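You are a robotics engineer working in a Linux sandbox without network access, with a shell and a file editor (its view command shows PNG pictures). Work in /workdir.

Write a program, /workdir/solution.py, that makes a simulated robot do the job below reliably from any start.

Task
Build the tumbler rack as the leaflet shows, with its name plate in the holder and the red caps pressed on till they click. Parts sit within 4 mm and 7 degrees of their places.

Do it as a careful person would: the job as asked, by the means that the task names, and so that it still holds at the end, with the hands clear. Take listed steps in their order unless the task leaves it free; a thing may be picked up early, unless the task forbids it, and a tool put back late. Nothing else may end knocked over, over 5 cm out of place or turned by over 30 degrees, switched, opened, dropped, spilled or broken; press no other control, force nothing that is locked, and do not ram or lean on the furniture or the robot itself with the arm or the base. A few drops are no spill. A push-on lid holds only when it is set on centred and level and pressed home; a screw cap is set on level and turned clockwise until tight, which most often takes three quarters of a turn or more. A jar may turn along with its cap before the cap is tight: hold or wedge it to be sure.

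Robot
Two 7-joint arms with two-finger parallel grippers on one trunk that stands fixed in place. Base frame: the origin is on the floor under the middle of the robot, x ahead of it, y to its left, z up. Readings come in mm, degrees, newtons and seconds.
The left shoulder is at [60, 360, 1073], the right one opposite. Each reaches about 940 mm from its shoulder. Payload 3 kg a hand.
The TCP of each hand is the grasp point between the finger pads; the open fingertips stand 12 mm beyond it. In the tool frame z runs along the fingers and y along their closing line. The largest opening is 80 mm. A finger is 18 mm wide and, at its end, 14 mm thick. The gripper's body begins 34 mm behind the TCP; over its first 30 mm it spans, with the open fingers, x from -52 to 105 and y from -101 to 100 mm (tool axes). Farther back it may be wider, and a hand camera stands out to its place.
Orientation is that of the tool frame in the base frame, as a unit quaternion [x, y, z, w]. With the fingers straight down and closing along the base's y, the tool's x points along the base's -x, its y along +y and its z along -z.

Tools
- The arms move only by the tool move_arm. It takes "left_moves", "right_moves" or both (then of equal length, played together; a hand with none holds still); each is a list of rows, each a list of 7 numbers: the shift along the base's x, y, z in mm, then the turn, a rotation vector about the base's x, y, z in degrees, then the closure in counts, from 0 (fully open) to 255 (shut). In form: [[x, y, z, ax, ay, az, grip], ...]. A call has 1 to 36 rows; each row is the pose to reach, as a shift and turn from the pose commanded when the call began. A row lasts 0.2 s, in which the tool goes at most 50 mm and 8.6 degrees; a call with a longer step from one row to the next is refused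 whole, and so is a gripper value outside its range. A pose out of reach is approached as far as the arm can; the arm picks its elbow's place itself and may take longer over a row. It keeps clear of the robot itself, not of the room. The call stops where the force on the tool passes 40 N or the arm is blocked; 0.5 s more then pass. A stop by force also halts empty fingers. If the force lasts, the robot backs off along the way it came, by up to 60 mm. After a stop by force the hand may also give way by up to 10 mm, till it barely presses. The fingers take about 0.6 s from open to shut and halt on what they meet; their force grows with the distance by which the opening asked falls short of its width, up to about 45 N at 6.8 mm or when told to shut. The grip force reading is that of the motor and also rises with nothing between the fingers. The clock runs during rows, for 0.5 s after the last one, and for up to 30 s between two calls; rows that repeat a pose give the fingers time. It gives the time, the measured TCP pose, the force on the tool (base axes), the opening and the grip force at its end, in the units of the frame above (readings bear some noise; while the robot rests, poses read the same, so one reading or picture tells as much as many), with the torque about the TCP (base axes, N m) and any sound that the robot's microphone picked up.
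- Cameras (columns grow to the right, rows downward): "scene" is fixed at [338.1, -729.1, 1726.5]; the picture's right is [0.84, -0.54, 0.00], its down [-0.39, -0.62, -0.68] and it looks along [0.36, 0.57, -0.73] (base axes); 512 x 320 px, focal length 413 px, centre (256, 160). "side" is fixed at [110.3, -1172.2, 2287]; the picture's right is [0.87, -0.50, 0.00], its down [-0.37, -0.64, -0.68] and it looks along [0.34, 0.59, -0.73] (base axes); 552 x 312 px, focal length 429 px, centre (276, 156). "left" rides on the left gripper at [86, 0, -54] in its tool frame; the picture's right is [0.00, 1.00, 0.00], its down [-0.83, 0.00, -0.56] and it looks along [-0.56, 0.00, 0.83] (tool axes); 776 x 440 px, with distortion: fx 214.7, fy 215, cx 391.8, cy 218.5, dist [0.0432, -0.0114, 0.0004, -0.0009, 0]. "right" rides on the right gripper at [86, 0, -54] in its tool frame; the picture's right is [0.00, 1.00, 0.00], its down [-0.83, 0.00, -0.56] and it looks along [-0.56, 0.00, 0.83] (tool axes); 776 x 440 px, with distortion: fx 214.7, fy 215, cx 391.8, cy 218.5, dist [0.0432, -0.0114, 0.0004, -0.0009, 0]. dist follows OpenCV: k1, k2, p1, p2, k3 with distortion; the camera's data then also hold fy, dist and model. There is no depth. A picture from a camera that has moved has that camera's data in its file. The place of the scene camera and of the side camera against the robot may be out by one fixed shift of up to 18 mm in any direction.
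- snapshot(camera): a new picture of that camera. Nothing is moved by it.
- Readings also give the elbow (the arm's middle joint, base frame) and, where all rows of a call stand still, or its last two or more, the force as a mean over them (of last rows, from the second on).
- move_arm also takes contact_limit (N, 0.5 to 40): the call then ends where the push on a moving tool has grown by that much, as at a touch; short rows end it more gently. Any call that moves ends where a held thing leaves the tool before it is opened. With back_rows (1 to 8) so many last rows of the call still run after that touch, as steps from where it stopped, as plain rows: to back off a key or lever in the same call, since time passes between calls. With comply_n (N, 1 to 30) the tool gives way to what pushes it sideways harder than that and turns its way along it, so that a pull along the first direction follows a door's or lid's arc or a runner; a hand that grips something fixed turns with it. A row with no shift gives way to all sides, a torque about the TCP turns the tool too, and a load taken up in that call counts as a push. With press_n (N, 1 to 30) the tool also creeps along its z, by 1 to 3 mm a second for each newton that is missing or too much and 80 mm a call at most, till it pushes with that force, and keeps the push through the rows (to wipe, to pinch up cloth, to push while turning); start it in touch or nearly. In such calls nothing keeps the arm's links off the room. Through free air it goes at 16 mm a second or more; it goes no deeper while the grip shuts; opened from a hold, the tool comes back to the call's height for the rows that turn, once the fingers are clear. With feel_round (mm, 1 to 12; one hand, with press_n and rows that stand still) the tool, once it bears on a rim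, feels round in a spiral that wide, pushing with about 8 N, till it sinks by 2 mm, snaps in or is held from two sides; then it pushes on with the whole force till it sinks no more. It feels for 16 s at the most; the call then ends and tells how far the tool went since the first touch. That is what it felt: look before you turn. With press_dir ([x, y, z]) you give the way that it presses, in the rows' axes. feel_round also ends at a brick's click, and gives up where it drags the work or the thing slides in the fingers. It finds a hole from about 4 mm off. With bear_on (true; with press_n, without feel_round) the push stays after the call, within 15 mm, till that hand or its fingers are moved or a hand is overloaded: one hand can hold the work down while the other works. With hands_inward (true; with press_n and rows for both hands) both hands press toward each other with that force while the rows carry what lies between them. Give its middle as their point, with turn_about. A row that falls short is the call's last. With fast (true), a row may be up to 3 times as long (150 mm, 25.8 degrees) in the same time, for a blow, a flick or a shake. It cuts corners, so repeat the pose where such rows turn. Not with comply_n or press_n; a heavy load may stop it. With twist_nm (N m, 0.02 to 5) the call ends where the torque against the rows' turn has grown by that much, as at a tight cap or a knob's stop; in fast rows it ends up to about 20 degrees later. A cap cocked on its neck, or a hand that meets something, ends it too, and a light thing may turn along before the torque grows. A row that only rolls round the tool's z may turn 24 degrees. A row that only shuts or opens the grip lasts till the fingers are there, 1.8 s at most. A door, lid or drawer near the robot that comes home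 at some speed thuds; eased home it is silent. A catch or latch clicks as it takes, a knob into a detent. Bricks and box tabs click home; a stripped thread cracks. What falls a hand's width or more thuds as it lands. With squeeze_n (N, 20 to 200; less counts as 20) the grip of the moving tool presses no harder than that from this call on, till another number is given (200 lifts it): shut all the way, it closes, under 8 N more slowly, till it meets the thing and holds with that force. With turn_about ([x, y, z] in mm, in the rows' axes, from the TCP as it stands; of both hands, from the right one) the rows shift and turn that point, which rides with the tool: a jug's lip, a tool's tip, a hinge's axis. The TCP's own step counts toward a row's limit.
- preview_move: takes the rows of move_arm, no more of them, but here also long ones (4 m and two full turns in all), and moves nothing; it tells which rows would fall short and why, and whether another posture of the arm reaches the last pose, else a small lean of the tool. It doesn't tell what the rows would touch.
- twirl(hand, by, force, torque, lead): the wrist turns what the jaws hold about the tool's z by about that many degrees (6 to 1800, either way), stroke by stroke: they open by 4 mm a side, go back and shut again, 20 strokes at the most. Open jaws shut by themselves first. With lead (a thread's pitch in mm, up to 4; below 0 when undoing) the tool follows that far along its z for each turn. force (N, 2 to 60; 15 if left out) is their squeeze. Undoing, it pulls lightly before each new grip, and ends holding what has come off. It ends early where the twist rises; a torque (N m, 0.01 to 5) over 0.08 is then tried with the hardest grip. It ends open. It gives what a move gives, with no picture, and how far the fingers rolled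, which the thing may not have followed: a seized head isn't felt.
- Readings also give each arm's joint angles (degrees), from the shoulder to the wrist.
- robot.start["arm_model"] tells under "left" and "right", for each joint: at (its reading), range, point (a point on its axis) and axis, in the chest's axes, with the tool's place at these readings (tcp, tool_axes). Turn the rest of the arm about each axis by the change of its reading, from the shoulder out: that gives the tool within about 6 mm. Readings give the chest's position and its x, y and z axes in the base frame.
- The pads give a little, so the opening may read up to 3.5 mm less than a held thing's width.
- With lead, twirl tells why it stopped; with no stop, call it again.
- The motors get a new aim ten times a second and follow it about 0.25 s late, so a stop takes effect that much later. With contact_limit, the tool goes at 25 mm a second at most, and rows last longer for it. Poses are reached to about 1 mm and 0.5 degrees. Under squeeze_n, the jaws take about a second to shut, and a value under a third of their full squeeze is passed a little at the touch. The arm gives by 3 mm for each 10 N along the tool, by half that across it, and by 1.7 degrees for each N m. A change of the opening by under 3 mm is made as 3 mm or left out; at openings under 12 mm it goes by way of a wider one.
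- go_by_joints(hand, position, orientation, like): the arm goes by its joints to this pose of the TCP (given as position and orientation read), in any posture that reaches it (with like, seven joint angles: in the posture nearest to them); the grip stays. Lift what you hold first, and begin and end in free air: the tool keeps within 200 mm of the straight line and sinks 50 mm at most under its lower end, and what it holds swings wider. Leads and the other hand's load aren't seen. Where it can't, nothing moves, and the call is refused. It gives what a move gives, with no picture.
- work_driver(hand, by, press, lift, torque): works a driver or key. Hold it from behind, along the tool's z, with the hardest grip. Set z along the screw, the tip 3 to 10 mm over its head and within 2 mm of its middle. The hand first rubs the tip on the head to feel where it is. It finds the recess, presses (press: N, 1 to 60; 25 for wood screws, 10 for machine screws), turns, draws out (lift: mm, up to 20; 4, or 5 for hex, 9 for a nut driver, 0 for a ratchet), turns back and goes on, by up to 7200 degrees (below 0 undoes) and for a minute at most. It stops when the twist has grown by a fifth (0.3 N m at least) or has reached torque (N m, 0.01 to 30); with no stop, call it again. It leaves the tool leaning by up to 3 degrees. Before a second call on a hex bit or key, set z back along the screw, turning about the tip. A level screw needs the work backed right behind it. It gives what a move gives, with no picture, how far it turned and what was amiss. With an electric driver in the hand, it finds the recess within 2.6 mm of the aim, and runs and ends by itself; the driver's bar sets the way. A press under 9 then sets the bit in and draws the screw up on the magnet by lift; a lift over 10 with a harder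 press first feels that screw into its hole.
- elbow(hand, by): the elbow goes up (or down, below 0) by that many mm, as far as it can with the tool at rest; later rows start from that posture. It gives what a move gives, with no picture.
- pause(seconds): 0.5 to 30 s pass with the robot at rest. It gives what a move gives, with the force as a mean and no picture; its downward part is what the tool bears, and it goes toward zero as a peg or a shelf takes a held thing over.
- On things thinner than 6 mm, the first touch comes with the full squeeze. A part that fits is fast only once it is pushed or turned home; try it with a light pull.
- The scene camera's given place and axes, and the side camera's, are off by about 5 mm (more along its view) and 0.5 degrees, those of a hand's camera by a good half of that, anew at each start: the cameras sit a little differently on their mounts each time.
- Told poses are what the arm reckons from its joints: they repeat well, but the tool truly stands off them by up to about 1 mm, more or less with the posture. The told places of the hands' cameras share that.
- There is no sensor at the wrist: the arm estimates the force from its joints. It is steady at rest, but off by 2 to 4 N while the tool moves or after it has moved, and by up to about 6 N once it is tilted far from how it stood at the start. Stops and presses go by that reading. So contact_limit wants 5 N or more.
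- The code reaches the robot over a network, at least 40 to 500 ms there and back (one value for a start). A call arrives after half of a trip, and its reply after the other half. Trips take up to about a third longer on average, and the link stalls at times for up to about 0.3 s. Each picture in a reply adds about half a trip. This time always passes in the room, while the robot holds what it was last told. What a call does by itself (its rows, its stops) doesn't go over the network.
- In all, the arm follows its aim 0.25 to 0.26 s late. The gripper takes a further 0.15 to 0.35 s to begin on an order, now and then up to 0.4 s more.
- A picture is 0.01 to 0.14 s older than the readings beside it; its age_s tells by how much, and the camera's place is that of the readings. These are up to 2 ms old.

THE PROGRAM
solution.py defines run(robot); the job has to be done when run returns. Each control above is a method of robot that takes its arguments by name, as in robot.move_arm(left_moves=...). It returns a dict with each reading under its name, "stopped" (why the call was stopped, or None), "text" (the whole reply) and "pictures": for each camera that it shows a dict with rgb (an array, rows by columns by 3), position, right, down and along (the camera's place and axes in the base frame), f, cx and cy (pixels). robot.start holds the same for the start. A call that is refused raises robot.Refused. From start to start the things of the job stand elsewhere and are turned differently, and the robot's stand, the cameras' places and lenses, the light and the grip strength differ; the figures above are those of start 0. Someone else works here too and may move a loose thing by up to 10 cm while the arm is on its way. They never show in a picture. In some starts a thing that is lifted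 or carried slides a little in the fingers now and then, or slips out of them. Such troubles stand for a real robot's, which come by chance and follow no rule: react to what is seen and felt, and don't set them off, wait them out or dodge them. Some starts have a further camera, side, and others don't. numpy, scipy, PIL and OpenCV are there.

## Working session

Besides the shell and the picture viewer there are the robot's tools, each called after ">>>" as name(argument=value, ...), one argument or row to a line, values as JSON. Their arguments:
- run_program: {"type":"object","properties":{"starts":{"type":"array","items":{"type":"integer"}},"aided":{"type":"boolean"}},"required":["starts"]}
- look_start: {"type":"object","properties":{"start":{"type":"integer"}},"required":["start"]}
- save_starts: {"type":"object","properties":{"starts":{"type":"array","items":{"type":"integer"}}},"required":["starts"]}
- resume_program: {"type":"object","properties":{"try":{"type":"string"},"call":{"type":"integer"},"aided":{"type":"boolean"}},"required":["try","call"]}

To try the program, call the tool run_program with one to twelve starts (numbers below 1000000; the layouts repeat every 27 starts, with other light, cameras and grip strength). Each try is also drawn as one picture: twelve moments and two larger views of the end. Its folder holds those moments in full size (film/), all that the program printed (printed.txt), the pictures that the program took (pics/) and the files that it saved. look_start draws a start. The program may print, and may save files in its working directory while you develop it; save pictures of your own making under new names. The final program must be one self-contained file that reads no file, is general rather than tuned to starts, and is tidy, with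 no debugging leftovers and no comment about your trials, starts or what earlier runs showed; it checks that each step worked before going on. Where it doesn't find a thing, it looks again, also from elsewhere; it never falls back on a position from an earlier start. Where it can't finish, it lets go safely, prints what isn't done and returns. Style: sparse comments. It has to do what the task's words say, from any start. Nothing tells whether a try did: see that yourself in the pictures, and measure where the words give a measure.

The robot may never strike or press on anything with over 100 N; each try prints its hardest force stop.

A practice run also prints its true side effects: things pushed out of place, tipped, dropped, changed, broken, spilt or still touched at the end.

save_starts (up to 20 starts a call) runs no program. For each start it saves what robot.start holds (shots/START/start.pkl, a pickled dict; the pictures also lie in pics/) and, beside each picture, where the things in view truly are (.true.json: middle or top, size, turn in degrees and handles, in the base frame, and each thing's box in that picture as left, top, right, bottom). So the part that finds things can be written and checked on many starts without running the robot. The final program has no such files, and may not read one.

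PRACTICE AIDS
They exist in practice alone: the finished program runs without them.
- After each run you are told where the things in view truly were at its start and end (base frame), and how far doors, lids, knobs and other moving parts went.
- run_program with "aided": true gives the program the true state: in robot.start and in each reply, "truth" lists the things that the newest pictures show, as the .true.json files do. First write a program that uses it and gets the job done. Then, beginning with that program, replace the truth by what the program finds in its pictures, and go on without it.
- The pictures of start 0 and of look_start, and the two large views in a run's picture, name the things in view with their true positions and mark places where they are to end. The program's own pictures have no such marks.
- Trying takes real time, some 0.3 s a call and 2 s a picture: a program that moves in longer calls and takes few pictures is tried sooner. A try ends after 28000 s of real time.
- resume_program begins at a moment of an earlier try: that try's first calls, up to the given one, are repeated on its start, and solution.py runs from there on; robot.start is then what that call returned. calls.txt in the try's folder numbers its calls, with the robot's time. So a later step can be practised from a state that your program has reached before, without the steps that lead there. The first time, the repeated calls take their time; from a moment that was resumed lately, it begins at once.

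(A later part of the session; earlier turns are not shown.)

```bash
cd /workdir && cat src/00_head.py src/01_dev.py src/10_geom.py src/20_shapes.py
```

```text
"""Builds the tumbler rack: name plate, posts, walls, lower and upper dividers, caps.

Lengths are in mm and angles in degrees; poses are 4x4 matrices in the base frame.
"""
import collections
import contextlib
import copy
import functools
import heapq
import itertools
import re

import cv2
import numpy as np
from scipy import ndimage
from scipy.optimize import least_squares
from scipy.spatial.transform import Rotation

X, Y, Z = np.eye(3)
TABLE = 740.0
HANDS = ("right", "left")
OTHER = {"left": "right", "right": "left"}
SIDE = {"left": 1, "right": -1}


class Setback(Exception):
    """A step did not work out; it may be tried again after a new look."""


import pickle, time, os, traceback  # DEV
np.set_printoptions(suppress=True, precision=1, linewidth=200)  # DEV
class _Log:  # DEV
    n = 0; t0 = time.time(); file = None; robot = None  # DEV
    def start(s, robot):  # DEV
        s.file = open('log.txt', 'w'); s.calls = 0  # DEV
        class Counted:  # DEV
            def __getattr__(c, name):  # DEV
                a = getattr(robot, name)  # DEV
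                if not callable(a) or name == 'Refused': return a  # DEV
                def f(*x, **k):  # DEV
                    s.calls += 1; return a(*x, **k)  # DEV
                return f  # DEV
        return Counted()  # DEV
    def move(s, arms, batch, options):  # DEV
        r = arms.reading  # DEV
        extra = [l for l in r['text'].split('\n') if not l.startswith(('left_', 'right_', 'chest', 'time_s', 'left joints', 'right joints', 'stops so'))]  # DEV
        for h, p in batch.items():  # DEV
            s('      #%d t%.0f' % (s.calls, r['time_s']), h[0], len(p), p[-1][:3, 3], lean_and_heading(h, p[-1])[[0, 1, 3]].round(), 'err', step_between(p[-1], arms.tool(h)), 'F', arms.force(h), 'M', np.round(r[h + '_moment'], 2).tolist() if options else '', 'gap', arms.gap(h), 'q', np.round(r[h + '_joint angles']).astype(int), options or '', ' | '.join(e[:200] for e in extra))  # DEV
    def state(s, scene):  # DEV
        d = {k: v for k, v in scene.__dict__.items() if k not in ('arms', 'seats', 'loose')}  # DEV
        return dict(d, loose=[(p.shape.name, p.pose) for p in scene.loose], filled=[q.filled for q in scene.seats])  # DEV
    def restore(s, scene, d):  # DEV
        d = dict(d); names = {q.shape.name: q.shape for q in scene.seats}  # DEV
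        for q, f in zip(scene.seats, d.pop('filled')): q.filled = f  # DEV
        scene.loose = [Part(names[n], p) for n, p in d.pop('loose')]; scene.__dict__.update(d)  # DEV
    def view(s, view, scene):  # DEV
        s('      view #%d' % s.calls, view.hand)  # DEV
        pickle.dump(dict(hand=view.hand, tool=view.tool, camera=view.camera, screens=view.screens, gap=scene.arms.gap(view.hand), picture={k: v for k, v in view.picture.items() if k != 'rgb'}, state=s.state(scene)), open('v%03d.pkl' % s.calls, 'wb'))  # DEV
    def mark(s, scene):  # DEV
        pickle.dump(s.state(scene), open('m%03d.pkl' % s.calls, 'wb')); s('MARK', s.calls, '%.0f s real' % (time.time() - s.t0))  # DEV
    def __call__(s, *a):  # DEV
        print(*['%.2f' % x if isinstance(x, (float, np.floating)) else ('%s yaw %.1f tilt %.1f' % (x[:3, 3], yaw_of(x), tilt_of(x)) if getattr(x, 'shape', 0) == (4, 4) else x) for x in a], flush=True, file=s.file)  # DEV
LOG = _Log()  # DEV
# ---------------------------------------------------------------- geometry

def norm(v):
    return np.linalg.norm(v, axis=-1)


def unit(v):
    v = np.asarray(v, float)
    return v / np.maximum(norm(v), 1e-9)[..., None]


def shift(x=0.0, y=0.0, z=0.0):
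    pose = np.eye(4)
    pose[:3, 3] = x, y, z
    return pose


def turn(vector):
    pose = np.eye(4)
    pose[:3, :3] = cv2.Rodrigues(np.radians(np.asarray(vector, float)))[0]
    return pose


def upright(x, y, z, yaw=0.0):
    return shift(x, y, z) @ turn(Z * yaw)


def inv(pose):
    back = np.eye(4)
    back[:3, :3] = pose[:3, :3].T
    back[:3, 3] = -pose[:3, :3].T @ pose[:3, 3]
    return back


def apply(pose, points):
    return np.asarray(points, float) @ pose[:3, :3].T + pose[:3, 3]


def moved(pose, step):
    """The pose shifted by step[:3] and turned about its own origin by step[3:]."""
    new = pose.copy()
    new[:3, 3] += step[:3]
    if len(step) > 3:
        new[:3, :3] = turn(step[3:6])[:3, :3] @ pose[:3, :3]
    return new


def step_between(a, b):
    spin = Rotation.from_matrix(b[:3, :3] @ a[:3, :3].T).as_rotvec(degrees=True)
    return np.r_[b[:3, 3] - a[:3, 3], spin]


def close_to(a, b, distance, angle):
    step = step_between(a, b)
    return norm(step[:3]) < distance and norm(step[3:]) < angle


def raised(pose, by):
    return shift(z=by) @ pose


def yaw_of(pose):
    return np.degrees(np.arctan2(pose[1, 0], pose[0, 0]))


def tilt_of(pose):
    return np.degrees(np.arccos(np.clip(pose[2, 2], -1, 1)))


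def wrap(angle, period=360.0):
    return (angle + period / 2) % period - period / 2


def tool_at(point, heading=0.0, pitch=0.0):
    """A tool pose with the camera facing along heading and the fingers pitched that way."""
    return upright(*point, heading) @ turn(Y * (180 - pitch))


def box(x0, x1, y0, y1, z0, z1):
    """A box as rows: middle, its three axes, half sizes."""
    low, high = np.array([x0, y0, z0], float), np.array([x1, y1, z1], float)
    return np.vstack([(low + high) / 2, np.eye(3), np.abs(high - low) / 2])[None]


NO_BOXES = np.zeros((0, 5, 3))
CORNERS = np.array(list(itertools.product((-1, 1), repeat=3)), float)


def join(groups):
    return np.concatenate([NO_BOXES, *groups])


def placed(pose, boxes):
    new = boxes.copy()
    new[:, :4] = boxes[:, :4] @ pose[:3, :3].T
    new[:, 0] += pose[:3, 3]
    return new


def grown(boxes, by):
    new = boxes.copy()
    new[:, 4] += by
    return new


def corners(boxes):
    return (boxes[:, None, 0] + (CORNERS * boxes[:, None, 4]) @ boxes[:, 1:4]).reshape(-1, 3)


def clearances(a, b, enough=40.0):
    """For each box of a, a lower bound on its distance from the boxes of b, by separating axes."""
    span_a = np.einsum("nij,ni->nj", np.abs(a[:, 1:4]), a[:, 4])
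    span_b = np.einsum("nij,ni->nj", np.abs(b[:, 1:4]), b[:, 4])
    apart = (np.abs(a[:, None, 0] - b[None, :, 0]) - span_a[:, None] - span_b[None]).max(-1)
    least = np.full(len(a), float(enough))
    i, j = np.nonzero(apart < enough)
    if len(i):
        a, b = a[i], b[j]
        between = b[:, 0] - a[:, 0]
        crossed = np.cross(a[:, 1:4, None], b[:, None, 1:4]).reshape(-1, 9, 3)
        axes = unit(np.concatenate([a[:, 1:4], b[:, 1:4], crossed + 1e-6, between[:, None] + 1e-6], 1))
        gap = np.abs(np.einsum("nkj,nj->nk", axes, between))
        for one in (a, b):
            gap -= np.einsum("nki,ni->nk", np.abs(axes @ one[:, 1:4].transpose(0, 2, 1)), one[:, 4])
        np.minimum.at(least, i, np.maximum(gap.max(1), apart[i, j]))
    return least


def clearance(a, b, enough=40.0):
    return clearances(a, b, enough).min()


def free_sight(eye, rays, boxes):
    """How far each unit ray from the eye goes before it meets a box."""
    free = np.full(len(rays), 5000, np.float32)
    for middle, *axes, half in boxes:
        to_box, axes = middle - eye, np.array(axes)
        tangent = to_box @ to_box - half @ half
        near = np.nonzero(rays @ to_box > (np.sqrt(tangent) if tangent > 0 else -np.inf))[0]
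        if len(near):
            start, way = -axes @ to_box, rays[near] @ axes.T + 1e-9
            t0, t1 = (-half - start) / way, (half - start) / way
            enter, leave = np.minimum(t0, t1).max(1), np.maximum(t0, t1).min(1)
            free[near] = np.minimum(free[near], np.where((enter < leave) & (enter > 0), enter, np.inf))
    return free


def hidden(points, eye, boxes):
    return free_sight(eye, unit(points - eye), boxes) < norm(points - eye)


def inside(points, boxes):
    within = np.zeros(len(points), bool)
    for middle, *axes, half in boxes:
        within |= (np.abs((points - middle) @ np.array(axes).T) < half).all(1)
    return within


# ---------------------------------------------------------------- the parts
# Each part has its origin in the middle of its underside. An edge sample is a row of
# point, tangent, the normals of its two faces, and 1 where the first face is the brighter.

POST_PITCH, NOTCH, GRID = 118.0, 118.0 / 3, 216 / 11
FLOOR_TOP, TENON, POST_TOP, PEG_TOP = 24.0, 18.0, 98.0, 107.0
MAT_TOP = 8.0


def edge(a, b, first, second, spacing, brighter=0):
    a, b = np.array(a, float), np.array(b, float)
    count = max(1, int(norm(b - a) / spacing))
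    points = a + (b - a) * ((np.arange(count) + 1) / (count + 1))[:, None]
    return np.hstack([points, np.tile(np.r_[unit(b - a), unit(first), unit(second), brighter], (count, 1))])


def rim(outline, z, facing, spacing, brighter=0):
    """The edges round a level face; the outline has the face on its left."""
    rows = []
    for a, b in zip(outline, np.roll(outline, -1, 0)):
        outward = np.cross([b[0] - a[0], b[1] - a[1], 0], Z)
        rows.append(edge([*a, z], [*b, z], Z * facing, outward, spacing, brighter))
    return np.vstack(rows)


def ribs(outline, z0, z1, spacing):
    rows = []
    for a, b, c in zip(np.roll(outline, 1, 0), np.array(outline), np.roll(outline, -1, 0)):
        before, after = np.cross([*(b - a), 0], Z), np.cross([*(c - b), 0], Z)
        if np.cross(before, after)[2] > 0:
            rows.append(edge([*b, z0], [*b, z1], before, after, spacing))
    return np.vstack(rows)


def prism(outline, z0, z1, spacing):
    return np.vstack([rim(outline, z0, -1, spacing), rim(outline, z1, 1, spacing), ribs(outline, z0, z1, spacing)])


def rectangle(x0, x1, y0, y1):
    return [(x0, y0), (x1, y0), (x1, y1), (x0, y1)]


def square(half, x=0.0, y=0.0):
    return rectangle(x - half, x + half, y - half, y + half)


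def circle(radius, count):
    angles = np.arange(count) * 2 * np.pi / count
    return np.c_[np.cos(angles), np.sin(angles)] * radius / np.cos(np.pi / count)


def fourfold(points):
    return [(x * c - y * s, x * s + y * c) for c, s in ((1, 0), (0, 1), (-1, 0), (0, -1)) for x, y in points]


def placed_edges(pose, edges):
    new = edges.copy()
    new[:, :12] = (edges[:, :12].reshape(-1, 3) @ pose[:3, :3].T).reshape(-1, 12)
    new[:, :3] += pose[:3, 3]
    return new


class Shape:
    """Edges to fit, boxes to keep clear of, skin points that show the colour and halo points that do not."""

    def __init__(self, name, colour, edges, boxes, period=360, skin=None, halo=np.zeros((0, 3))):
        self.name, self.colour, self.period, self.halo = name, colour, period, halo
        self.edges, self.boxes = np.vstack(edges), join(boxes)
        self.low, self.high = corners(self.boxes).min(0), corners(self.boxes).max(0)
        self.middle, self.size = (self.low + self.high) / 2, self.high - self.low
        some = self.edges[np.linspace(0, len(self.edges) - 1, 48).astype(int)]
        self.skin = some[:, :3] - some[:, 6:9] - some[:, 9:12] if skin is None else skin

    def swung(self, vector, pivot=None):
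        pivot = self.middle if pivot is None else pivot
        return shift(*pivot) @ turn(vector) @ shift(*-pivot)


def face_band(half, z0, z1, spacing):
    return apply(turn(X * 90), rim(rectangle(-half, half, z0, z1), 0, 1, spacing)[:, :3])


def floor_shape():
    bars = np.arange(-6, 7) * GRID
    gaps = [(max(a + 3, -108), min(b - 3, 108)) for a, b in zip(bars, bars[1:])]
    holes = [rectangle(*u, *v) for u in gaps for v in gaps if min(abs(sum(u)), abs(sum(v))) < 200]
    holes += [square(8.9, *at) for at in square(POST_PITCH)]
    edges = [rim(hole[::-1], FLOOR_TOP, 1, 8, 1) for hole in holes] + [rim(square(135), FLOOR_TOP, 1, 14)]
    return Shape("rack floor", "tan", edges, [box(-135, 135, -135, 135, 0, FLOOR_TOP), HOLDER.boxes])


def post_shape():
    def section(groove):
        return fourfold([(14, -14), (14, -groove), (8, -groove), (8, groove), (14, groove)])
    edges = [rim(section(5.9), POST_TOP, 1, 2.5), rim(section(3.9), TENON, -1, 3), rim(circle(4, 12), PEG_TOP, 1, 9),
             ribs(section(3.9), TENON, POST_TOP - 3, 5), ribs(square(8), 3, TENON, 4)]
    boxes = [box(-14, 14, -14, 14, TENON, POST_TOP), box(-8, 8, -8, 8, 0, TENON), box(-5, 5, -5, 5, POST_TOP, PEG_TOP)]
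    return Shape("corner post", "tan", edges, boxes, 90)


def panel_shape(name, colour, half_outline, thickness, window_top, boxes):
    outline = half_outline + [(-x, z) for x, z in half_outline[::-1]]
    half = thickness / 2
    edges = [rim(outline, side * half, side, 5) for side in (-1, 1)] + [ribs(outline, -half, half, 1.6)]
    for x in np.add.outer([-75.3, 0, 75.3], [-21, -7, 7, 21]).ravel():
        edges += [rim(rectangle(x - 3, x + 3, 12, window_top)[::-1], side * half, side, 20) for side in (-1, 1)]
    return Shape(name, colour, [placed_edges(turn(X * 90), np.vstack(edges))], boxes, 180,
                 face_band(105, 3, 75, 14), face_band(max(outline)[0] + 6, -7, 85, 20))


def notch(mouth, bottom):
    lead = mouth + 3.5 * np.sign(bottom - mouth)
    side = [(5.2, mouth), (3.2, lead), (3.2, bottom)]
    return [(NOTCH + x, z) for x, z in side] + [(NOTCH - x, z) for x, z in side[::-1]]


DIVIDER_END = [(112, 0), (114, 3.5), (114, 59), (124, 59), (126, 62), (126, 78)]
DIVIDER_BOXES = [box(-114, 114, -2.5, 2.5, 0, 59), box(-126, 126, -2.5, 2.5, 59, 78)]
HOLDER = Shape("holder", "tan", [rim(rectangle(-146, -138, -31, 31)[::-1], FLOOR_TOP, 1, 3, 1)],
               [box(-149, -135, -34, 34, 0, FLOOR_TOP)])
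FLOOR = floor_shape()
POST = post_shape()
WALL = panel_shape("rack wall", "green", [(107, 0), (109, 3.5), (109, 79)] + notch(79, 57), 6, 63,
                   [box(-109, 109, -3, 3, 0, 79)])
LOWER = panel_shape("lower divider", "yellow", DIVIDER_END + notch(78, 38), 5, 62, DIVIDER_BOXES)
UPPER = panel_shape("upper divider", "blue", notch(0, 40)[::-1] + DIVIDER_END, 5, 62, DIVIDER_BOXES)
PLATE = Shape("name plate", "white", [prism(rectangle(-30, 30, -2.5, 2.5), 0, 50, 2.4)],
              [box(-30, 30, -2.5, 2.5, 0, 50)], 180, face_band(27, 3, 47, 6), face_band(38, -8, 58, 9))
CAP = Shape("post cap", "red", [rim(circle(17, 40), 0, -1, 9), rim(circle(17, 40), 12, 1, 9)],
            [placed(turn(Z * a), box(-16.6, 16.6, -6.9, 6.9, 0, 14)) for a in (0, 45, 90, 135)], 0)
MAT = Shape("mat", None, [prism(rectangle(-149, 149, -129, 129), 0, MAT_TOP, 6)], [box(-149, 149, -129, 129, 0, MAT_TOP)])
PANELS = (WALL, LOWER, UPPER)
STEPS = (PLATE, POST, *PANELS, CAP)
```

```bash
cd /workdir && cat src/30_view.py src/40_find.py
```

```text
# ---------------------------------------------------------------- pictures

COLOURS = {"tan": (40, 22, 0.13, 0.62), "red": (2, 13, 0.3, 1), "green": (135, 35, 0.25, 1),
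           "yellow": (47, 14, 0.5, 1), "blue": (220, 25, 0.3, 1)}  # hue, its spread, least and most saturation
MOUNT = shift(86, 0, -54) @ turn(Y * -34.16) @ turn(Z * 90)


def finger_boxes(gap):
    half = gap / 2
    return join(box(-w, w, s * half, s * (half + thick), z0, z1) for s in (-1, 1)
                for w, thick, z0, z1 in ((9, 12, 0, 12.3), (9, 14, -8, 0), (10, 17, -13, -8), (10.5, 26.5, -36, -13)))


@functools.cache
def hand_boxes(gap):
    return join([finger_boxes(gap), box(-18, 18, -102, 102, -52, -34), box(-26, 26, -104, 104, -126, -52),
                 box(-53, -26, -20, 20, -88, -46.5), box(26, 80, -10, 10, -98, -66),
                 placed(MOUNT, box(-22, 22, -13, 13, -25, -2)), box(-46, 46, -46, 46, -260, -100)])


class View:
    def __init__(self, picture, camera, screens=NO_BOXES):
        self.picture, self.camera, self.screens = picture, camera, screens
        self.rgb = cv2.GaussianBlur(np.asarray(picture["rgb"], np.float32), (0, 0), 0.6)

    def hsv(self):
        high, low = self.rgb.max(-1), self.rgb.min(-1)
        grey = self.rgb[(high < 235) & (high > 70) & (high - low < 0.2 * high)]
        cast = np.median(grey / grey.mean(-1, keepdims=True), 0) if len(grey) else 1
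        return cv2.cvtColor(np.float32(self.rgb / cast / 255), cv2.COLOR_RGB2HSV).transpose(2, 0, 1)

    def mask(self, colour):
        hue, saturation, value = self.hsv
        middle, spread, least, most = COLOURS[colour]
        return (abs(wrap(hue - middle)) < spread) & (saturation > least) & (saturation <= most) & (value > 0.06)

    def rays(self):
        """Unit rays in the camera's frame, one for each block of 2 x 2 pixels."""
        picture = self.picture
        lens = np.array([[picture["f"], 0, picture["cx"]], [0, picture["fy"], picture["cy"]], [0, 0, 1.0]])
        pixels = np.mgrid[1:self.rgb.shape[0]:2, 1:self.rgb.shape[1]:2][::-1].reshape(2, -1).T.astype(float)
        flat = cv2.undistortPoints(pixels[:, None].copy(), lens, np.array(picture["dist"]))[:, 0]
        return unit(np.c_[flat, np.ones(len(flat))])

    def distances(self, boxes):
        """Per pixel, the distance to the nearest of the boxes."""
        rows, columns = self.rgb.shape[:2]
        free = free_sight(self.eye, self.rays @ self.camera[:3, :3].T, boxes).reshape(rows // 2, -1)
        return cv2.resize(free, (columns, rows), interpolation=cv2.INTER_NEAREST)

    def shows(self, boxes):
        return self.distances(boxes) < 2000

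    @property
    def eye(self):
        return self.camera[:3, 3]

    def project(self, points):
        """Pixels of the points, and which of them lie in the picture."""
        local = (points - self.eye) @ self.camera[:3, :3]
        depth = np.maximum(local[..., 2], 1e-3)
        x, y = np.clip(local[..., 0] / depth, -3, 3), np.clip(local[..., 1] / depth, -3, 3)
        k1, k2, p1, p2, k3 = self.picture["dist"]
        r2 = x * x + y * y
        bulge = 1 + r2 * (k1 + r2 * (k2 + r2 * k3))
        u = self.picture["f"] * (x * bulge + 2 * p1 * x * y + p2 * (r2 + 2 * x * x))
        v = self.picture["fy"] * (y * bulge + p1 * (r2 + 2 * y * y) + 2 * p2 * x * y)
        u, v = u + self.picture["cx"] - 0.5, v + self.picture["cy"] - 0.5
        rows, columns = self.rgb.shape[:2]
        return np.stack([u, v], -1), (depth > 10) & (r2 < 3.6) & (u > 4) & (u < columns - 5) & (v > 4) & (v < rows - 5)

    def sees(self, points, screens=NO_BOXES):
        pixels, clear = self.project(points)
        clear[clear] = ~hidden(points[clear], self.eye, join([self.screens, screens]))
        return pixels, clear


def sample(image, pixels):
    flat = pixels.reshape(-1, 2).astype(np.float32)
    padded = np.resize(flat, (-(-max(len(flat), 1) // 512), 512, 2))
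    values = cv2.remap(image, padded, None, cv2.INTER_LINEAR, borderMode=cv2.BORDER_REPLICATE)
    return values.reshape(-1, *image.shape[2:])[:len(flat)].reshape(*pixels.shape[:-1], *image.shape[2:])


def visible_edges(view, shape, pose, screens):
    edges = placed_edges(pose, shape.edges)
    sight = unit(view.eye - edges[:, :3])
    first, second = (sight * edges[:, 6:9]).sum(1), (sight * edges[:, 9:12]).sum(1)
    index = np.nonzero((np.maximum(first, second) > 0.05) & view.project(edges[:, :3])[1]
                       & (np.abs((sight * edges[:, 3:6]).sum(1)) < 0.97))[0]
    lifted = edges[index, :3] + 0.5 * (edges[index, 6:9] + edges[index, 9:12])
    return index[~hidden(lifted, view.eye, join([view.screens, screens, placed(pose, shape.boxes)]))]


class Trace:
    """The picture's edges that lie near the edges of a shape."""

    def __init__(self, view, shape, pose, index, reach):
        edges = placed_edges(pose, shape.edges[index])
        self.view, self.index, self.points = view, index, shape.edges[index, :3]
        self.pixels = view.project(edges[:, :3])[0]
        along = unit(view.project(edges[:, :3] + 0.2 * edges[:, 3:6])[0] - self.pixels)
        self.normals = np.c_[-along[:, 1], along[:, 0]]
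        inward = view.project(edges[:, :3] - 0.2 * edges[:, 9:12])[0] - self.pixels
        self.normals *= np.where((inward * self.normals).sum(1) < 0, -1, 1)[:, None]
        offsets = np.arange(-2 * reach - 2, 2 * reach + 3) / 2
        profile = sample(view.rgb, self.pixels[:, None] + offsets[:, None] * self.normals[:, None])
        change = profile[:, 2:] - profile[:, :-2]
        slope = np.where(edges[:, 12:] != 0, edges[:, 12:] * change.mean(-1), norm(change) / 3 ** 0.5)
        before, here, after = slope[:, :-2], slope[:, 1:-1], slope[:, 2:]
        peak = (here > before) & (here >= after) & (here > 3) & (here > 0.25 * here.max(1, keepdims=True, initial=0))
        self.found = np.where(peak, offsets[2:-2] + 0.25 * (after - before) / np.maximum(2 * here - before - after, 1e-6), 1e3)
        self.strength = np.clip(here / 10, 0, 1)

    def misses(self, pose):
        """Per sample: how far the nearest edge lies from it in pixels, and how plain that edge is."""
        now = ((self.view.project(apply(pose, self.points))[0] - self.pixels) * self.normals).sum(1)
        best = np.abs(self.found - now[:, None]).argmin(1)
        rows = np.arange(len(best))
        return self.found[rows, best] - now, self.strength[rows, best]

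    def slopes(self, pose, pivot):
        points = apply(pose, self.points)
        pixels = self.view.project(points[:, None] + np.vstack([np.zeros(3), 0.1 * np.eye(3)]))[0]
        by_shift = ((pixels[:, 1:] - pixels[:, :1]) * self.normals[:, None]).sum(-1) / 0.1
        return np.hstack([by_shift, np.radians(np.cross(points - pivot, by_shift))])


class Fit:
    """Fits a shape's edges to pictures; slack is the doubt on the guess along and about the frame's axes."""

    def __init__(self, shape, guess, views, slack, screens=NO_BOXES, reaches=(5, 3, 2), frame=None, play=0.3):
        frame = shift(*guess[:3, 3]) if frame is None else frame
        axes = np.kron(np.eye(2), frame[:3, :3])
        prior = np.diag(1 / np.r_[slack, np.full(3 * len(views), play)] ** 2)
        state, pose, normal = np.zeros(len(prior)), guess, prior
        for reach in reaches:
            traces = [Trace(v, shape, pose, visible_edges(v, shape, pose, screens), reach) for v in views]
            for width in (0.7 * reach, 0.5 * reach, 0.35 * reach, 0.25 * reach):
                normal, pull = prior.copy(), -prior @ state
                for k, trace in enumerate(traces):
                    own = np.r_[0:6, 6 + 3 * k:9 + 3 * k]
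                    seen = moved(pose, state[own[6:]])
                    miss, strength = trace.misses(seen)
                    slopes = trace.slopes(seen, frame[:3, 3] + axes[:3, :3] @ state[:3])
                    slopes = np.hstack([slopes @ axes, slopes[:, :3]])
                    weight = strength / (1 + (miss / width) ** 2) ** 2 / max(width, 1.0) ** 2
                    normal[np.ix_(own, own)] += slopes.T @ (slopes * weight[:, None])
                    pull[own] += slopes.T @ (weight * miss)
                state += np.linalg.solve(normal, pull)
                pose = moved(frame, axes @ state[:6]) @ inv(frame) @ guess
        self.pose, self.traces, self.state = pose, traces, state
        self.doubt = np.sqrt(np.diag(np.linalg.inv(normal))[:6])
        hits = [trace.misses(moved(pose, state[6 + 3 * k:9 + 3 * k])) for k, trace in enumerate(traces)]
        hits = [np.minimum(1, 2 * strength) * np.exp(-(miss / 0.9) ** 2) for miss, strength in hits]
        self.scores = [h.sum() / max(len(h), 12) for h in hits]
        self.count = sum(len(h) for h in hits)
        self.score = sum(h.sum() for h in hits) / max(self.count, 20)


# ---------------------------------------------------------------- finding things

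def lattice(low, high, step):
    return np.stack(np.meshgrid(*[np.arange(a, b + 0.01, step) for a, b in zip(low, high)], indexing="ij"), -1)


def best_fit(fits):
    return max(fits, key=lambda fit: fit.score)


def polished(shape, fit_from, guesses, ways=range(6)):
    """The best fit from the guesses, jolted along and about the shape's axes while that betters it."""
    half = shape.high - shape.middle
    jolts = np.diag(np.r_[5, 5, 5, np.degrees(5 / np.maximum(np.roll(half, 1), np.roll(half, 2)))])[list(ways)]
    best = best_fit(map(fit_from, guesses))
    for _ in range(5):
        middle = best.pose @ shift(*shape.middle)
        new = best_fit(fit_from(middle @ moved(np.eye(4), jolt) @ shift(*-shape.middle)) for jolt in [*jolts, *-jolts])
        if new.score < best.score + 0.005:
            break
        best = new
    return best


def match_pattern(views, measure, height, pattern, radius, yaws, across):
    """Poses on the table, best first, at which pattern(x, y) matches a measure of the pictures at a height."""
    points = lattice((440, across[0], TABLE + height), (1020, across[1], TABLE + height), 2.0)[:, :, 0]
    image = 0
    for view in views:
        pixels, clear = view.sees(points)
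        image = image + measure(view, pixels) * clear
    local = lattice((-radius, -radius, 0), (radius, radius, 0), 2.0)[:, :, 0]
    found = []
    for yaw in yaws:
        x, y, _ = apply(turn(Z * -yaw), local).transpose(2, 0, 1)
        match = cv2.filter2D(np.float32(image), -1, np.float32(pattern(x, y)), borderType=cv2.BORDER_CONSTANT)
        peaks = np.argwhere(match == ndimage.maximum_filter(match, 7))
        for at in map(tuple, peaks[np.argsort(-match[tuple(peaks.T)])[:6]]):
            found.append((match[at], upright(*points[at][:2], TABLE, yaw)))
    return [pose for _, pose in sorted(found, key=lambda f: -f[0])]


def contrast(view, pixels):
    light = np.log(sample(view.rgb, pixels).mean(-1) + 15)
    return np.clip(light - cv2.GaussianBlur(light, (0, 0), 5), -0.25, 0.25)


def whiteness(view, pixels):
    """From -1 for dark grey to 1 for the table's white; 0 for colours."""
    saturation, value = (sample(channel, pixels) for channel in view.hsv[1:])
    return np.clip(6 * (value / np.percentile(view.hsv[2], 92) - 0.72), -1, 1) * (saturation < 0.17)


def on_right_bars(fit_from, fit):
    """A fit to the floor's grid may be out by whole bars; steps on while that betters it."""
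    for _ in range(5):
        other = best_fit(fit_from(fit.pose @ shift(*step)) for step in fourfold([(GRID, 0), (GRID, GRID), (2 * GRID, 0)]))
        if other.score < fit.score + 0.02 or other.count < 200:
            break
        fit = other
    return fit


def find_floor(view, shape=FLOOR, yaw=0.0):
    """Seeks the floor's grid all over one picture; its turn is found within 45 degrees of yaw."""
    def bars(x, y):
        waves = np.maximum(np.cos(x * 2 * np.pi / GRID), np.cos(y * 2 * np.pi / GRID))
        return (waves - 0.4) * (np.maximum(abs(x), abs(y)) < 108)

    def fit_from(pose):
        return Fit(shape, pose, [view], (5, 5, 4, 0.5, 0.5, 2), reaches=(3, 2, 2))

    guesses = match_pattern([view], contrast, FLOOR_TOP, bars, 156, yaw + np.arange(-45, 45, 1.5), (-340, 340))[:6]
    return on_right_bars(fit_from, best_fit(map(fit_from, guesses)))


def find_mat(views, across, screens):
    def dark_patch(x, y):
        out = np.maximum(abs(x) - MAT.high[0], abs(y) - MAT.high[1])
        return np.sign(out) * (abs(out) < 14)

    guess = match_pattern(views, whiteness, MAT_TOP, dark_patch, 220, np.arange(-16, 17), across)[0]
    return polished(MAT, lambda pose: Fit(MAT, pose, views, (4, 4, 0.1, 0.01, 0.01, 2), screens, (4, 2)),
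                    [guess @ shift(y=y) for y in (-12, -6, 0, 6, 12)], (0, 1, 5))


def find_table_corner(views, across):
    """The table's front right corner."""
    def corner(x, y):
        within = np.minimum(x, y)
        return np.sign(within) * (abs(within) < 20)

    return match_pattern(views, whiteness, 0, corner, 250, [0], across)[0][:2, 3]


def grid_seen(view, floor):
    """The pixels of the floor's grid, and those at which its holes do show."""
    holes = np.zeros(view.rgb.shape[:2], np.float32)
    for x, y in itertools.product(np.arange(-4.5, 5) * GRID, repeat=2):
        pixels, within = view.project(apply(floor, [(*at, FLOOR_TOP) for at in square(GRID / 2 - 3, x, y)]))
        if within.all():
            cv2.fillConvexPoly(holes, np.int32(pixels.round()), 1)

    def near(image):
        return cv2.GaussianBlur(image, (0, 0), 4)

    dark, light = near(holes) - holes, view.hsv[2] - near(view.hsv[2])
    grid = cv2.morphologyEx(holes, cv2.MORPH_CLOSE, np.ones((13, 13))) > 0
    return grid, grid & (near(dark * light) > 0.4 * np.sqrt(near(dark ** 2) * near(light ** 2)))


def colour_evidence(view, colour, same):
    """Per pixel: whether it speaks for or against a further thing of that colour."""
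    mask = view.mask(colour)
    image = np.where(mask, ~view.shows(grown(same, 1)), -1.5)
    image[(view.rgb.min(-1) > 250) & ndimage.binary_closing(mask, iterations=5) & ~mask] = 0
    return image


def white_evidence(view, table, things, unknown):
    """The same for a thing as white as the table, which shows by edges that the darker things do not explain."""
    def morphed(image, operation, size):
        return cv2.morphologyEx(np.float32(image), operation, cv2.getStructuringElement(cv2.MORPH_ELLIPSE, (size, size)))

    _, saturation, value = view.hsv
    bare, unknown = view.shows(table) & ~view.shows(things), view.shows(join([view.screens, unknown]))
    plain = morphed(bare, cv2.MORPH_GRADIENT, 11) + morphed(unknown, cv2.MORPH_DILATE, 11) == 0
    grey = np.clip((0.14 - cv2.blur(saturation, (3, 3))) / 0.05, 0, 1)
    light = morphed(np.maximum(grey * value / np.percentile(value, 92), 0.5), cv2.MORPH_OPEN, 3)
    edges = plain & (morphed(np.log(light), cv2.MORPH_GRADIENT, 3) > 0.08)
    return np.where(morphed(edges, cv2.MORPH_CLOSE, 41) > 0, grey, -1.5 * plain)


def likely_poses(shape, views, images, space, level):
    """Lists of poses (standing, lying, leaning) in which the shape lies within its colour in all the pictures."""
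    def votes(points, least=-2):
        total = 0
        for view, image in zip(views, images):
            pixels, within = view.project(points)
            vote, limit = np.moveaxis(sample(image, pixels), -1, 0)
            total = total + np.maximum(vote, least) * within * (norm(points - view.eye) < limit)
        return total

    def rate(poses):
        return votes(probes @ poses[:, :3, :3].transpose(0, 2, 1) + poses[:, None, :3, 3], -2 * (weights > 0)) @ weights

    def likeliest(points, count):
        return points[np.argsort(-votes(points))[:count]]

    def scattered(points, rolls):
        poses = np.tile(np.eye(4), (len(rolls), 1, 1))
        poses[:, :3, :3] = Rotation.from_euler("xz", np.c_[rolls, random.uniform(0, 360, len(rolls))], True).as_matrix()
        poses[:, :3, 3] = random.choice(likeliest(points, len(rolls) // 5), len(rolls))
        return poses

    def across(points):
        """A pose that lies along a flat patch of the points."""
        first = random.choice(points)
        near = points[norm(points - first) < 1.6 * radius] - first
        patch = near[abs(near @ unit(np.cross(*random.choice(near, 2)))) < 6]
        _, short, long = np.linalg.eigh(np.cov(patch.T, bias=True))[1].T
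        return np.vstack([np.c_[long, np.cross(short, long), short, first + patch.mean(0)], [0, 0, 0, 1]])

    def refined(pose, stiffness):
        up = pose[2, :3]
        for size in np.geomspace(max(4, radius / 10), 0.7, 14):
            tries = np.tile(pose, (120, 1, 1))
            spins = Rotation.from_rotvec(random.normal(0, size, (119, 3)) / arms)
            tries[1:, :3, :3] = pose[:3, :3] @ spins.as_matrix()
            tries[1:, :3, 3] += random.normal(0, size, (119, 3))
            rates = rate(tries) - stiffness * norm(tries[:, 2, :3] - up)
            pose = tries[rates.argmax()]
        return rates.max(), pose @ shift(*-centre)

    random = np.random.default_rng(0)
    centre, radius = (shape.skin.min(0) + shape.skin.max(0)) / 2, norm(shape.size) / 2
    probes, arms = np.vstack([shape.skin, shape.halo]) - centre, np.sqrt(radius ** 2 - shape.size ** 2 / 4)
    weights = np.array([sign / len(points) for sign, points in ((1, shape.skin), (-1, shape.halo)) for _ in points])
    feet = space[space[:, 2] == TABLE]
    feet[:, 2] = level(feet)
    count = 20000 if shape in PANELS else 8000
    leaning = scattered(space, random.uniform(0, 360, count))
    if shape in PANELS:
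        clouds = [likeliest(space, size) for size in (300, 800, 2000)]
        leaning = np.concatenate([leaning, [across(cloud) for cloud in clouds * 400]])
    for poses, stiffness in ((scattered(feet + Z * centre[2], np.zeros(count)), 0.5),
                             (scattered(feet + Z * (centre[1] + shape.high[1]), np.full(count, 90)), 0.5), (leaning, 0)):
        poses, found = poses[np.argsort(-rate(poses))], []
        while len(poses) and len(found) < (4 if stiffness else 8):
            found.append(refined(poses[0], stiffness))
            poses = poses[norm(poses[:, :3, 3] - poses[0, :3, 3]) > 28]
        yield [pose for rating, pose in sorted(found, key=lambda f: -f[0]) if rating > 0.2]


def upmost_axis(pose):
    axes = np.vstack([pose[:3, :3].T, -pose[:3, :3].T])
    return axes[axes[:, 2].argmax()]


def rested(shape, pose, level):
    """The nearest pose in which the shape rests flat on what is under it."""
    up = upmost_axis(pose)
    flat = moved(pose @ shift(*shape.middle), np.r_[0, 0, 0, unit(np.cross(up, Z)) * np.degrees(np.arccos(min(up[2], 1)))])
    height = level(flat[:3, 3])
    flat = flat @ shift(*-shape.middle)
    return shift(z=height - apply(flat, corners(shape.boxes))[:, 2].min()) @ flat


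def either_end(shape, pose):
    ends = [pose] if shape in (CAP, PLATE) else [pose, pose @ shape.swung(X * 180, Z * (58 if shape is POST else 39))]
    return [end for end in ends if shape is not POST or tilt_of(end) < 165]


def variants(shape, pose, level):
    """Poses that the colour alone does not tell from this one."""
    if shape is CAP:
        level_pose = shift(*apply(pose, CAP.middle) - CAP.middle)
        return [pose] + [level_pose @ CAP.swung([*lean, 0]) for lean in [(0, 0), *circle(20, 6)]]
    if shape is PLATE:
        spun = [pose @ PLATE.swung(Y * spin) for spin in range(0, 180, 15)]
        return spun + [rested(shape, p, level) @ shift(*off) for p in spun[::6] for off in CORNERS * (4, 2, 4)]
    ends = either_end(shape, pose)
    if shape is POST:
        return [p @ turn(Z * yaw) for end in ends for p in (end, rested(shape, end, level)) for yaw in range(0, 80, 22)]
    return [end @ shift(x) for end in ends for x in (-14, -7, 0, 7, 14)]


def lettering(pose, views, screens):
    """How plainly the plate's name shows as a dark line; below zero if it shows as on a plate upside down."""
    ink = np.zeros(2)
    for view in views:
        facing = unit(view.eye - apply(pose, PLATE.middle)) @ pose[:3, 1]
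        points = [(x, 2.5 * np.sign(facing), z + beside) for z in (37.5, 12.5) for beside in (-7, 0, 7) for x in range(-22, 23, 2)]
        pixels, clear = view.sees(apply(pose, points), grown(screens, 1))
        below, line, above = np.log(sample(view.hsv[2], pixels) + 0.02).reshape(2, 3, -1).swapaxes(0, 1)
        ink += facing ** 2 * np.median(np.clip((below + above) / 2 - line, 0, 0.3) * clear.reshape(2, 3, -1).all(1), 1)
    LOG('  ink', ink * 100)  # DEV
    return (ink[0] - ink[1]) * (ink.max() > 5 * ink.min())


def right_way_up(pose, views):
    """A cap's rims look the same either way up; the hole in its underside tells."""
    if tilt_of(pose) > 90:
        pose = pose @ CAP.swung(X * 180, Z * 6)
    points = [(x, y, 12) for x, y in [*circle(3, 8), *circle(10, 8)]]
    hole = 0.0
    for view in views:
        pixels, clear = view.sees(apply(pose, points))
        light = sample(view.hsv[2], pixels)
        facing = max(0, unit(view.eye - pose[:3, 3]) @ pose[:3, 2]) ** 2 * clear.all()
        hole += facing * np.sign(0.85 * np.sort(light[8:])[1] - light[:8].min())
    return pose @ CAP.swung(X * 180, Z * 6) if hole > 0 else pose


def fit_loose(shape, guesses, views, screens, level):
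    """Fits a loose part, as resting flat unless a leaning pose suits the pictures clearly better."""
    def fit_from(pose, slack=(3, 3, 3, 8, 8, 8)):
        return Fit(shape, pose, views, slack, screens, (4, 2), shift(*apply(pose, shape.middle)))

    flat = polished(shape, lambda pose: fit_from(rested(shape, pose, level), (4, 4, 1, 0.5, 0.5, 8)), guesses)
    leaning = polished(shape, fit_from, [*guesses, flat.pose]) if flat.score < 0.8 else flat
    return leaning if leaning.score > flat.score + 0.1 else flat


def fit_seated(shape, home, views, screens):
    return best_fit(Fit(shape, home @ shift(y=y), views, (1, 1, 0.5, 1, 0.4, 1), screens, (4, 2), home) for y in (0, -1, 1))


def clamped(shape, held, gap):
    """The nearest pose in the tool's frame that pads at this gap allow."""
    if abs(held[1, 2]) > 0.7:
        return held @ shift(z=inv(held)[2, 3] - shape.middle[2]) if abs(held[1, 2]) > 0.99 else held
    pinch = apply(inv(held), (0, 0, 0))
    across = held[1, :3].copy()
    across[2] = 0
    widths = (shape.high - shape.low)[:2]
    flat = np.argmax(abs(across))
    if shape is not CAP and abs(gap - widths[flat]) < 1.5:
        across[1 - flat] = 0
    across = unit(across)
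    spin = Rotation.align_vectors([Y], [held[:3, :3] @ across])[0].as_rotvec(degrees=True)
    return shift(y=pinch @ across) @ turn(spin) @ held


def fit_held(shape, held, tool, gap, views, screens, play=0.3):
    """Fits a part in the fingers, where it may have slid or swung."""
    def fit_from(pose):
        return Fit(shape, tool @ clamped(shape, inv(tool) @ pose, gap), views, (2, 0.7, 4, twist, 6, twist), screens,
                   frame=plumb, play=play)

    plumb = tool @ turn(Y * np.degrees(np.arctan2(tool[2, 0], tool[2, 2])))
    twist = 4 if shape is POST and gap > 29.5 or abs(held[1, 2]) > 0.7 else 0.8
    guesses = [raised(tool @ turn(Y * swing) @ held, -sag) for sag in range(0, 30, 7) for swing in (0, -12, 12)]
    still = fit_from(tool @ held)
    slid = polished(shape, fit_from, guesses, (0, 1, 2, 4) if shape in PANELS else range(6 if shape.period else 5))
    LOG('  still', still.score, 'slid', slid.score)  # DEV
    return still if (slid.score - still.score) * slid.count < 3 else slid


def coloured(shape, pose, views, screens):
    """The share of the shape's visible skin that shows its colour."""
    if shape.colour not in COLOURS:
        return 0.5
    seen = [(view, *view.sees(apply(pose, shape.skin), screens)) for view in views]
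    shown = np.concatenate([sample(np.float32(view.mask(shape.colour)), pixels)[clear] for view, pixels, clear in seen])
    return shown.sum() / max(len(shown), 1)


def is_there(shape, fit, views, screens):
    return fit.score > 0.38 and fit.score + coloured(shape, fit.pose, views, screens) > 1.1


def calibrate(sightings):
    """The cameras' mounts, the floor's pose and the misfit, from (hand, tool pose, floor as its camera saw it)."""
    def unpack(x):
        return {hand: moved(MOUNT, x[6 * k:6 * k + 6]) for k, hand in enumerate(HANDS)}, upright(*x[12:])

    def misses(x):
        mounts, floor = unpack(x)
        steps = [step_between(floor, tool @ mounts[hand] @ seen) / [0.8, 0.8, 0.8, 0.15, 0.15, 0.15]
                 for hand, tool, seen in sightings]
        return np.r_[np.ravel(steps), x[:12] / np.tile([3, 3, 3, 0.4, 0.4, 0.4], 2), (x[14] - TABLE) / 0.5]

    first = sightings[0][1] @ MOUNT @ sightings[0][2]
    result = least_squares(misses, np.r_[np.zeros(12), first[:3, 3], yaw_of(first)], loss="soft_l1", f_scale=2)
    LOG('calib', result.x, abs(result.fun[:6 * len(sightings)]).max())  # DEV
    return *unpack(result.x), abs(result.fun[:6 * len(sightings)]).max()
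```

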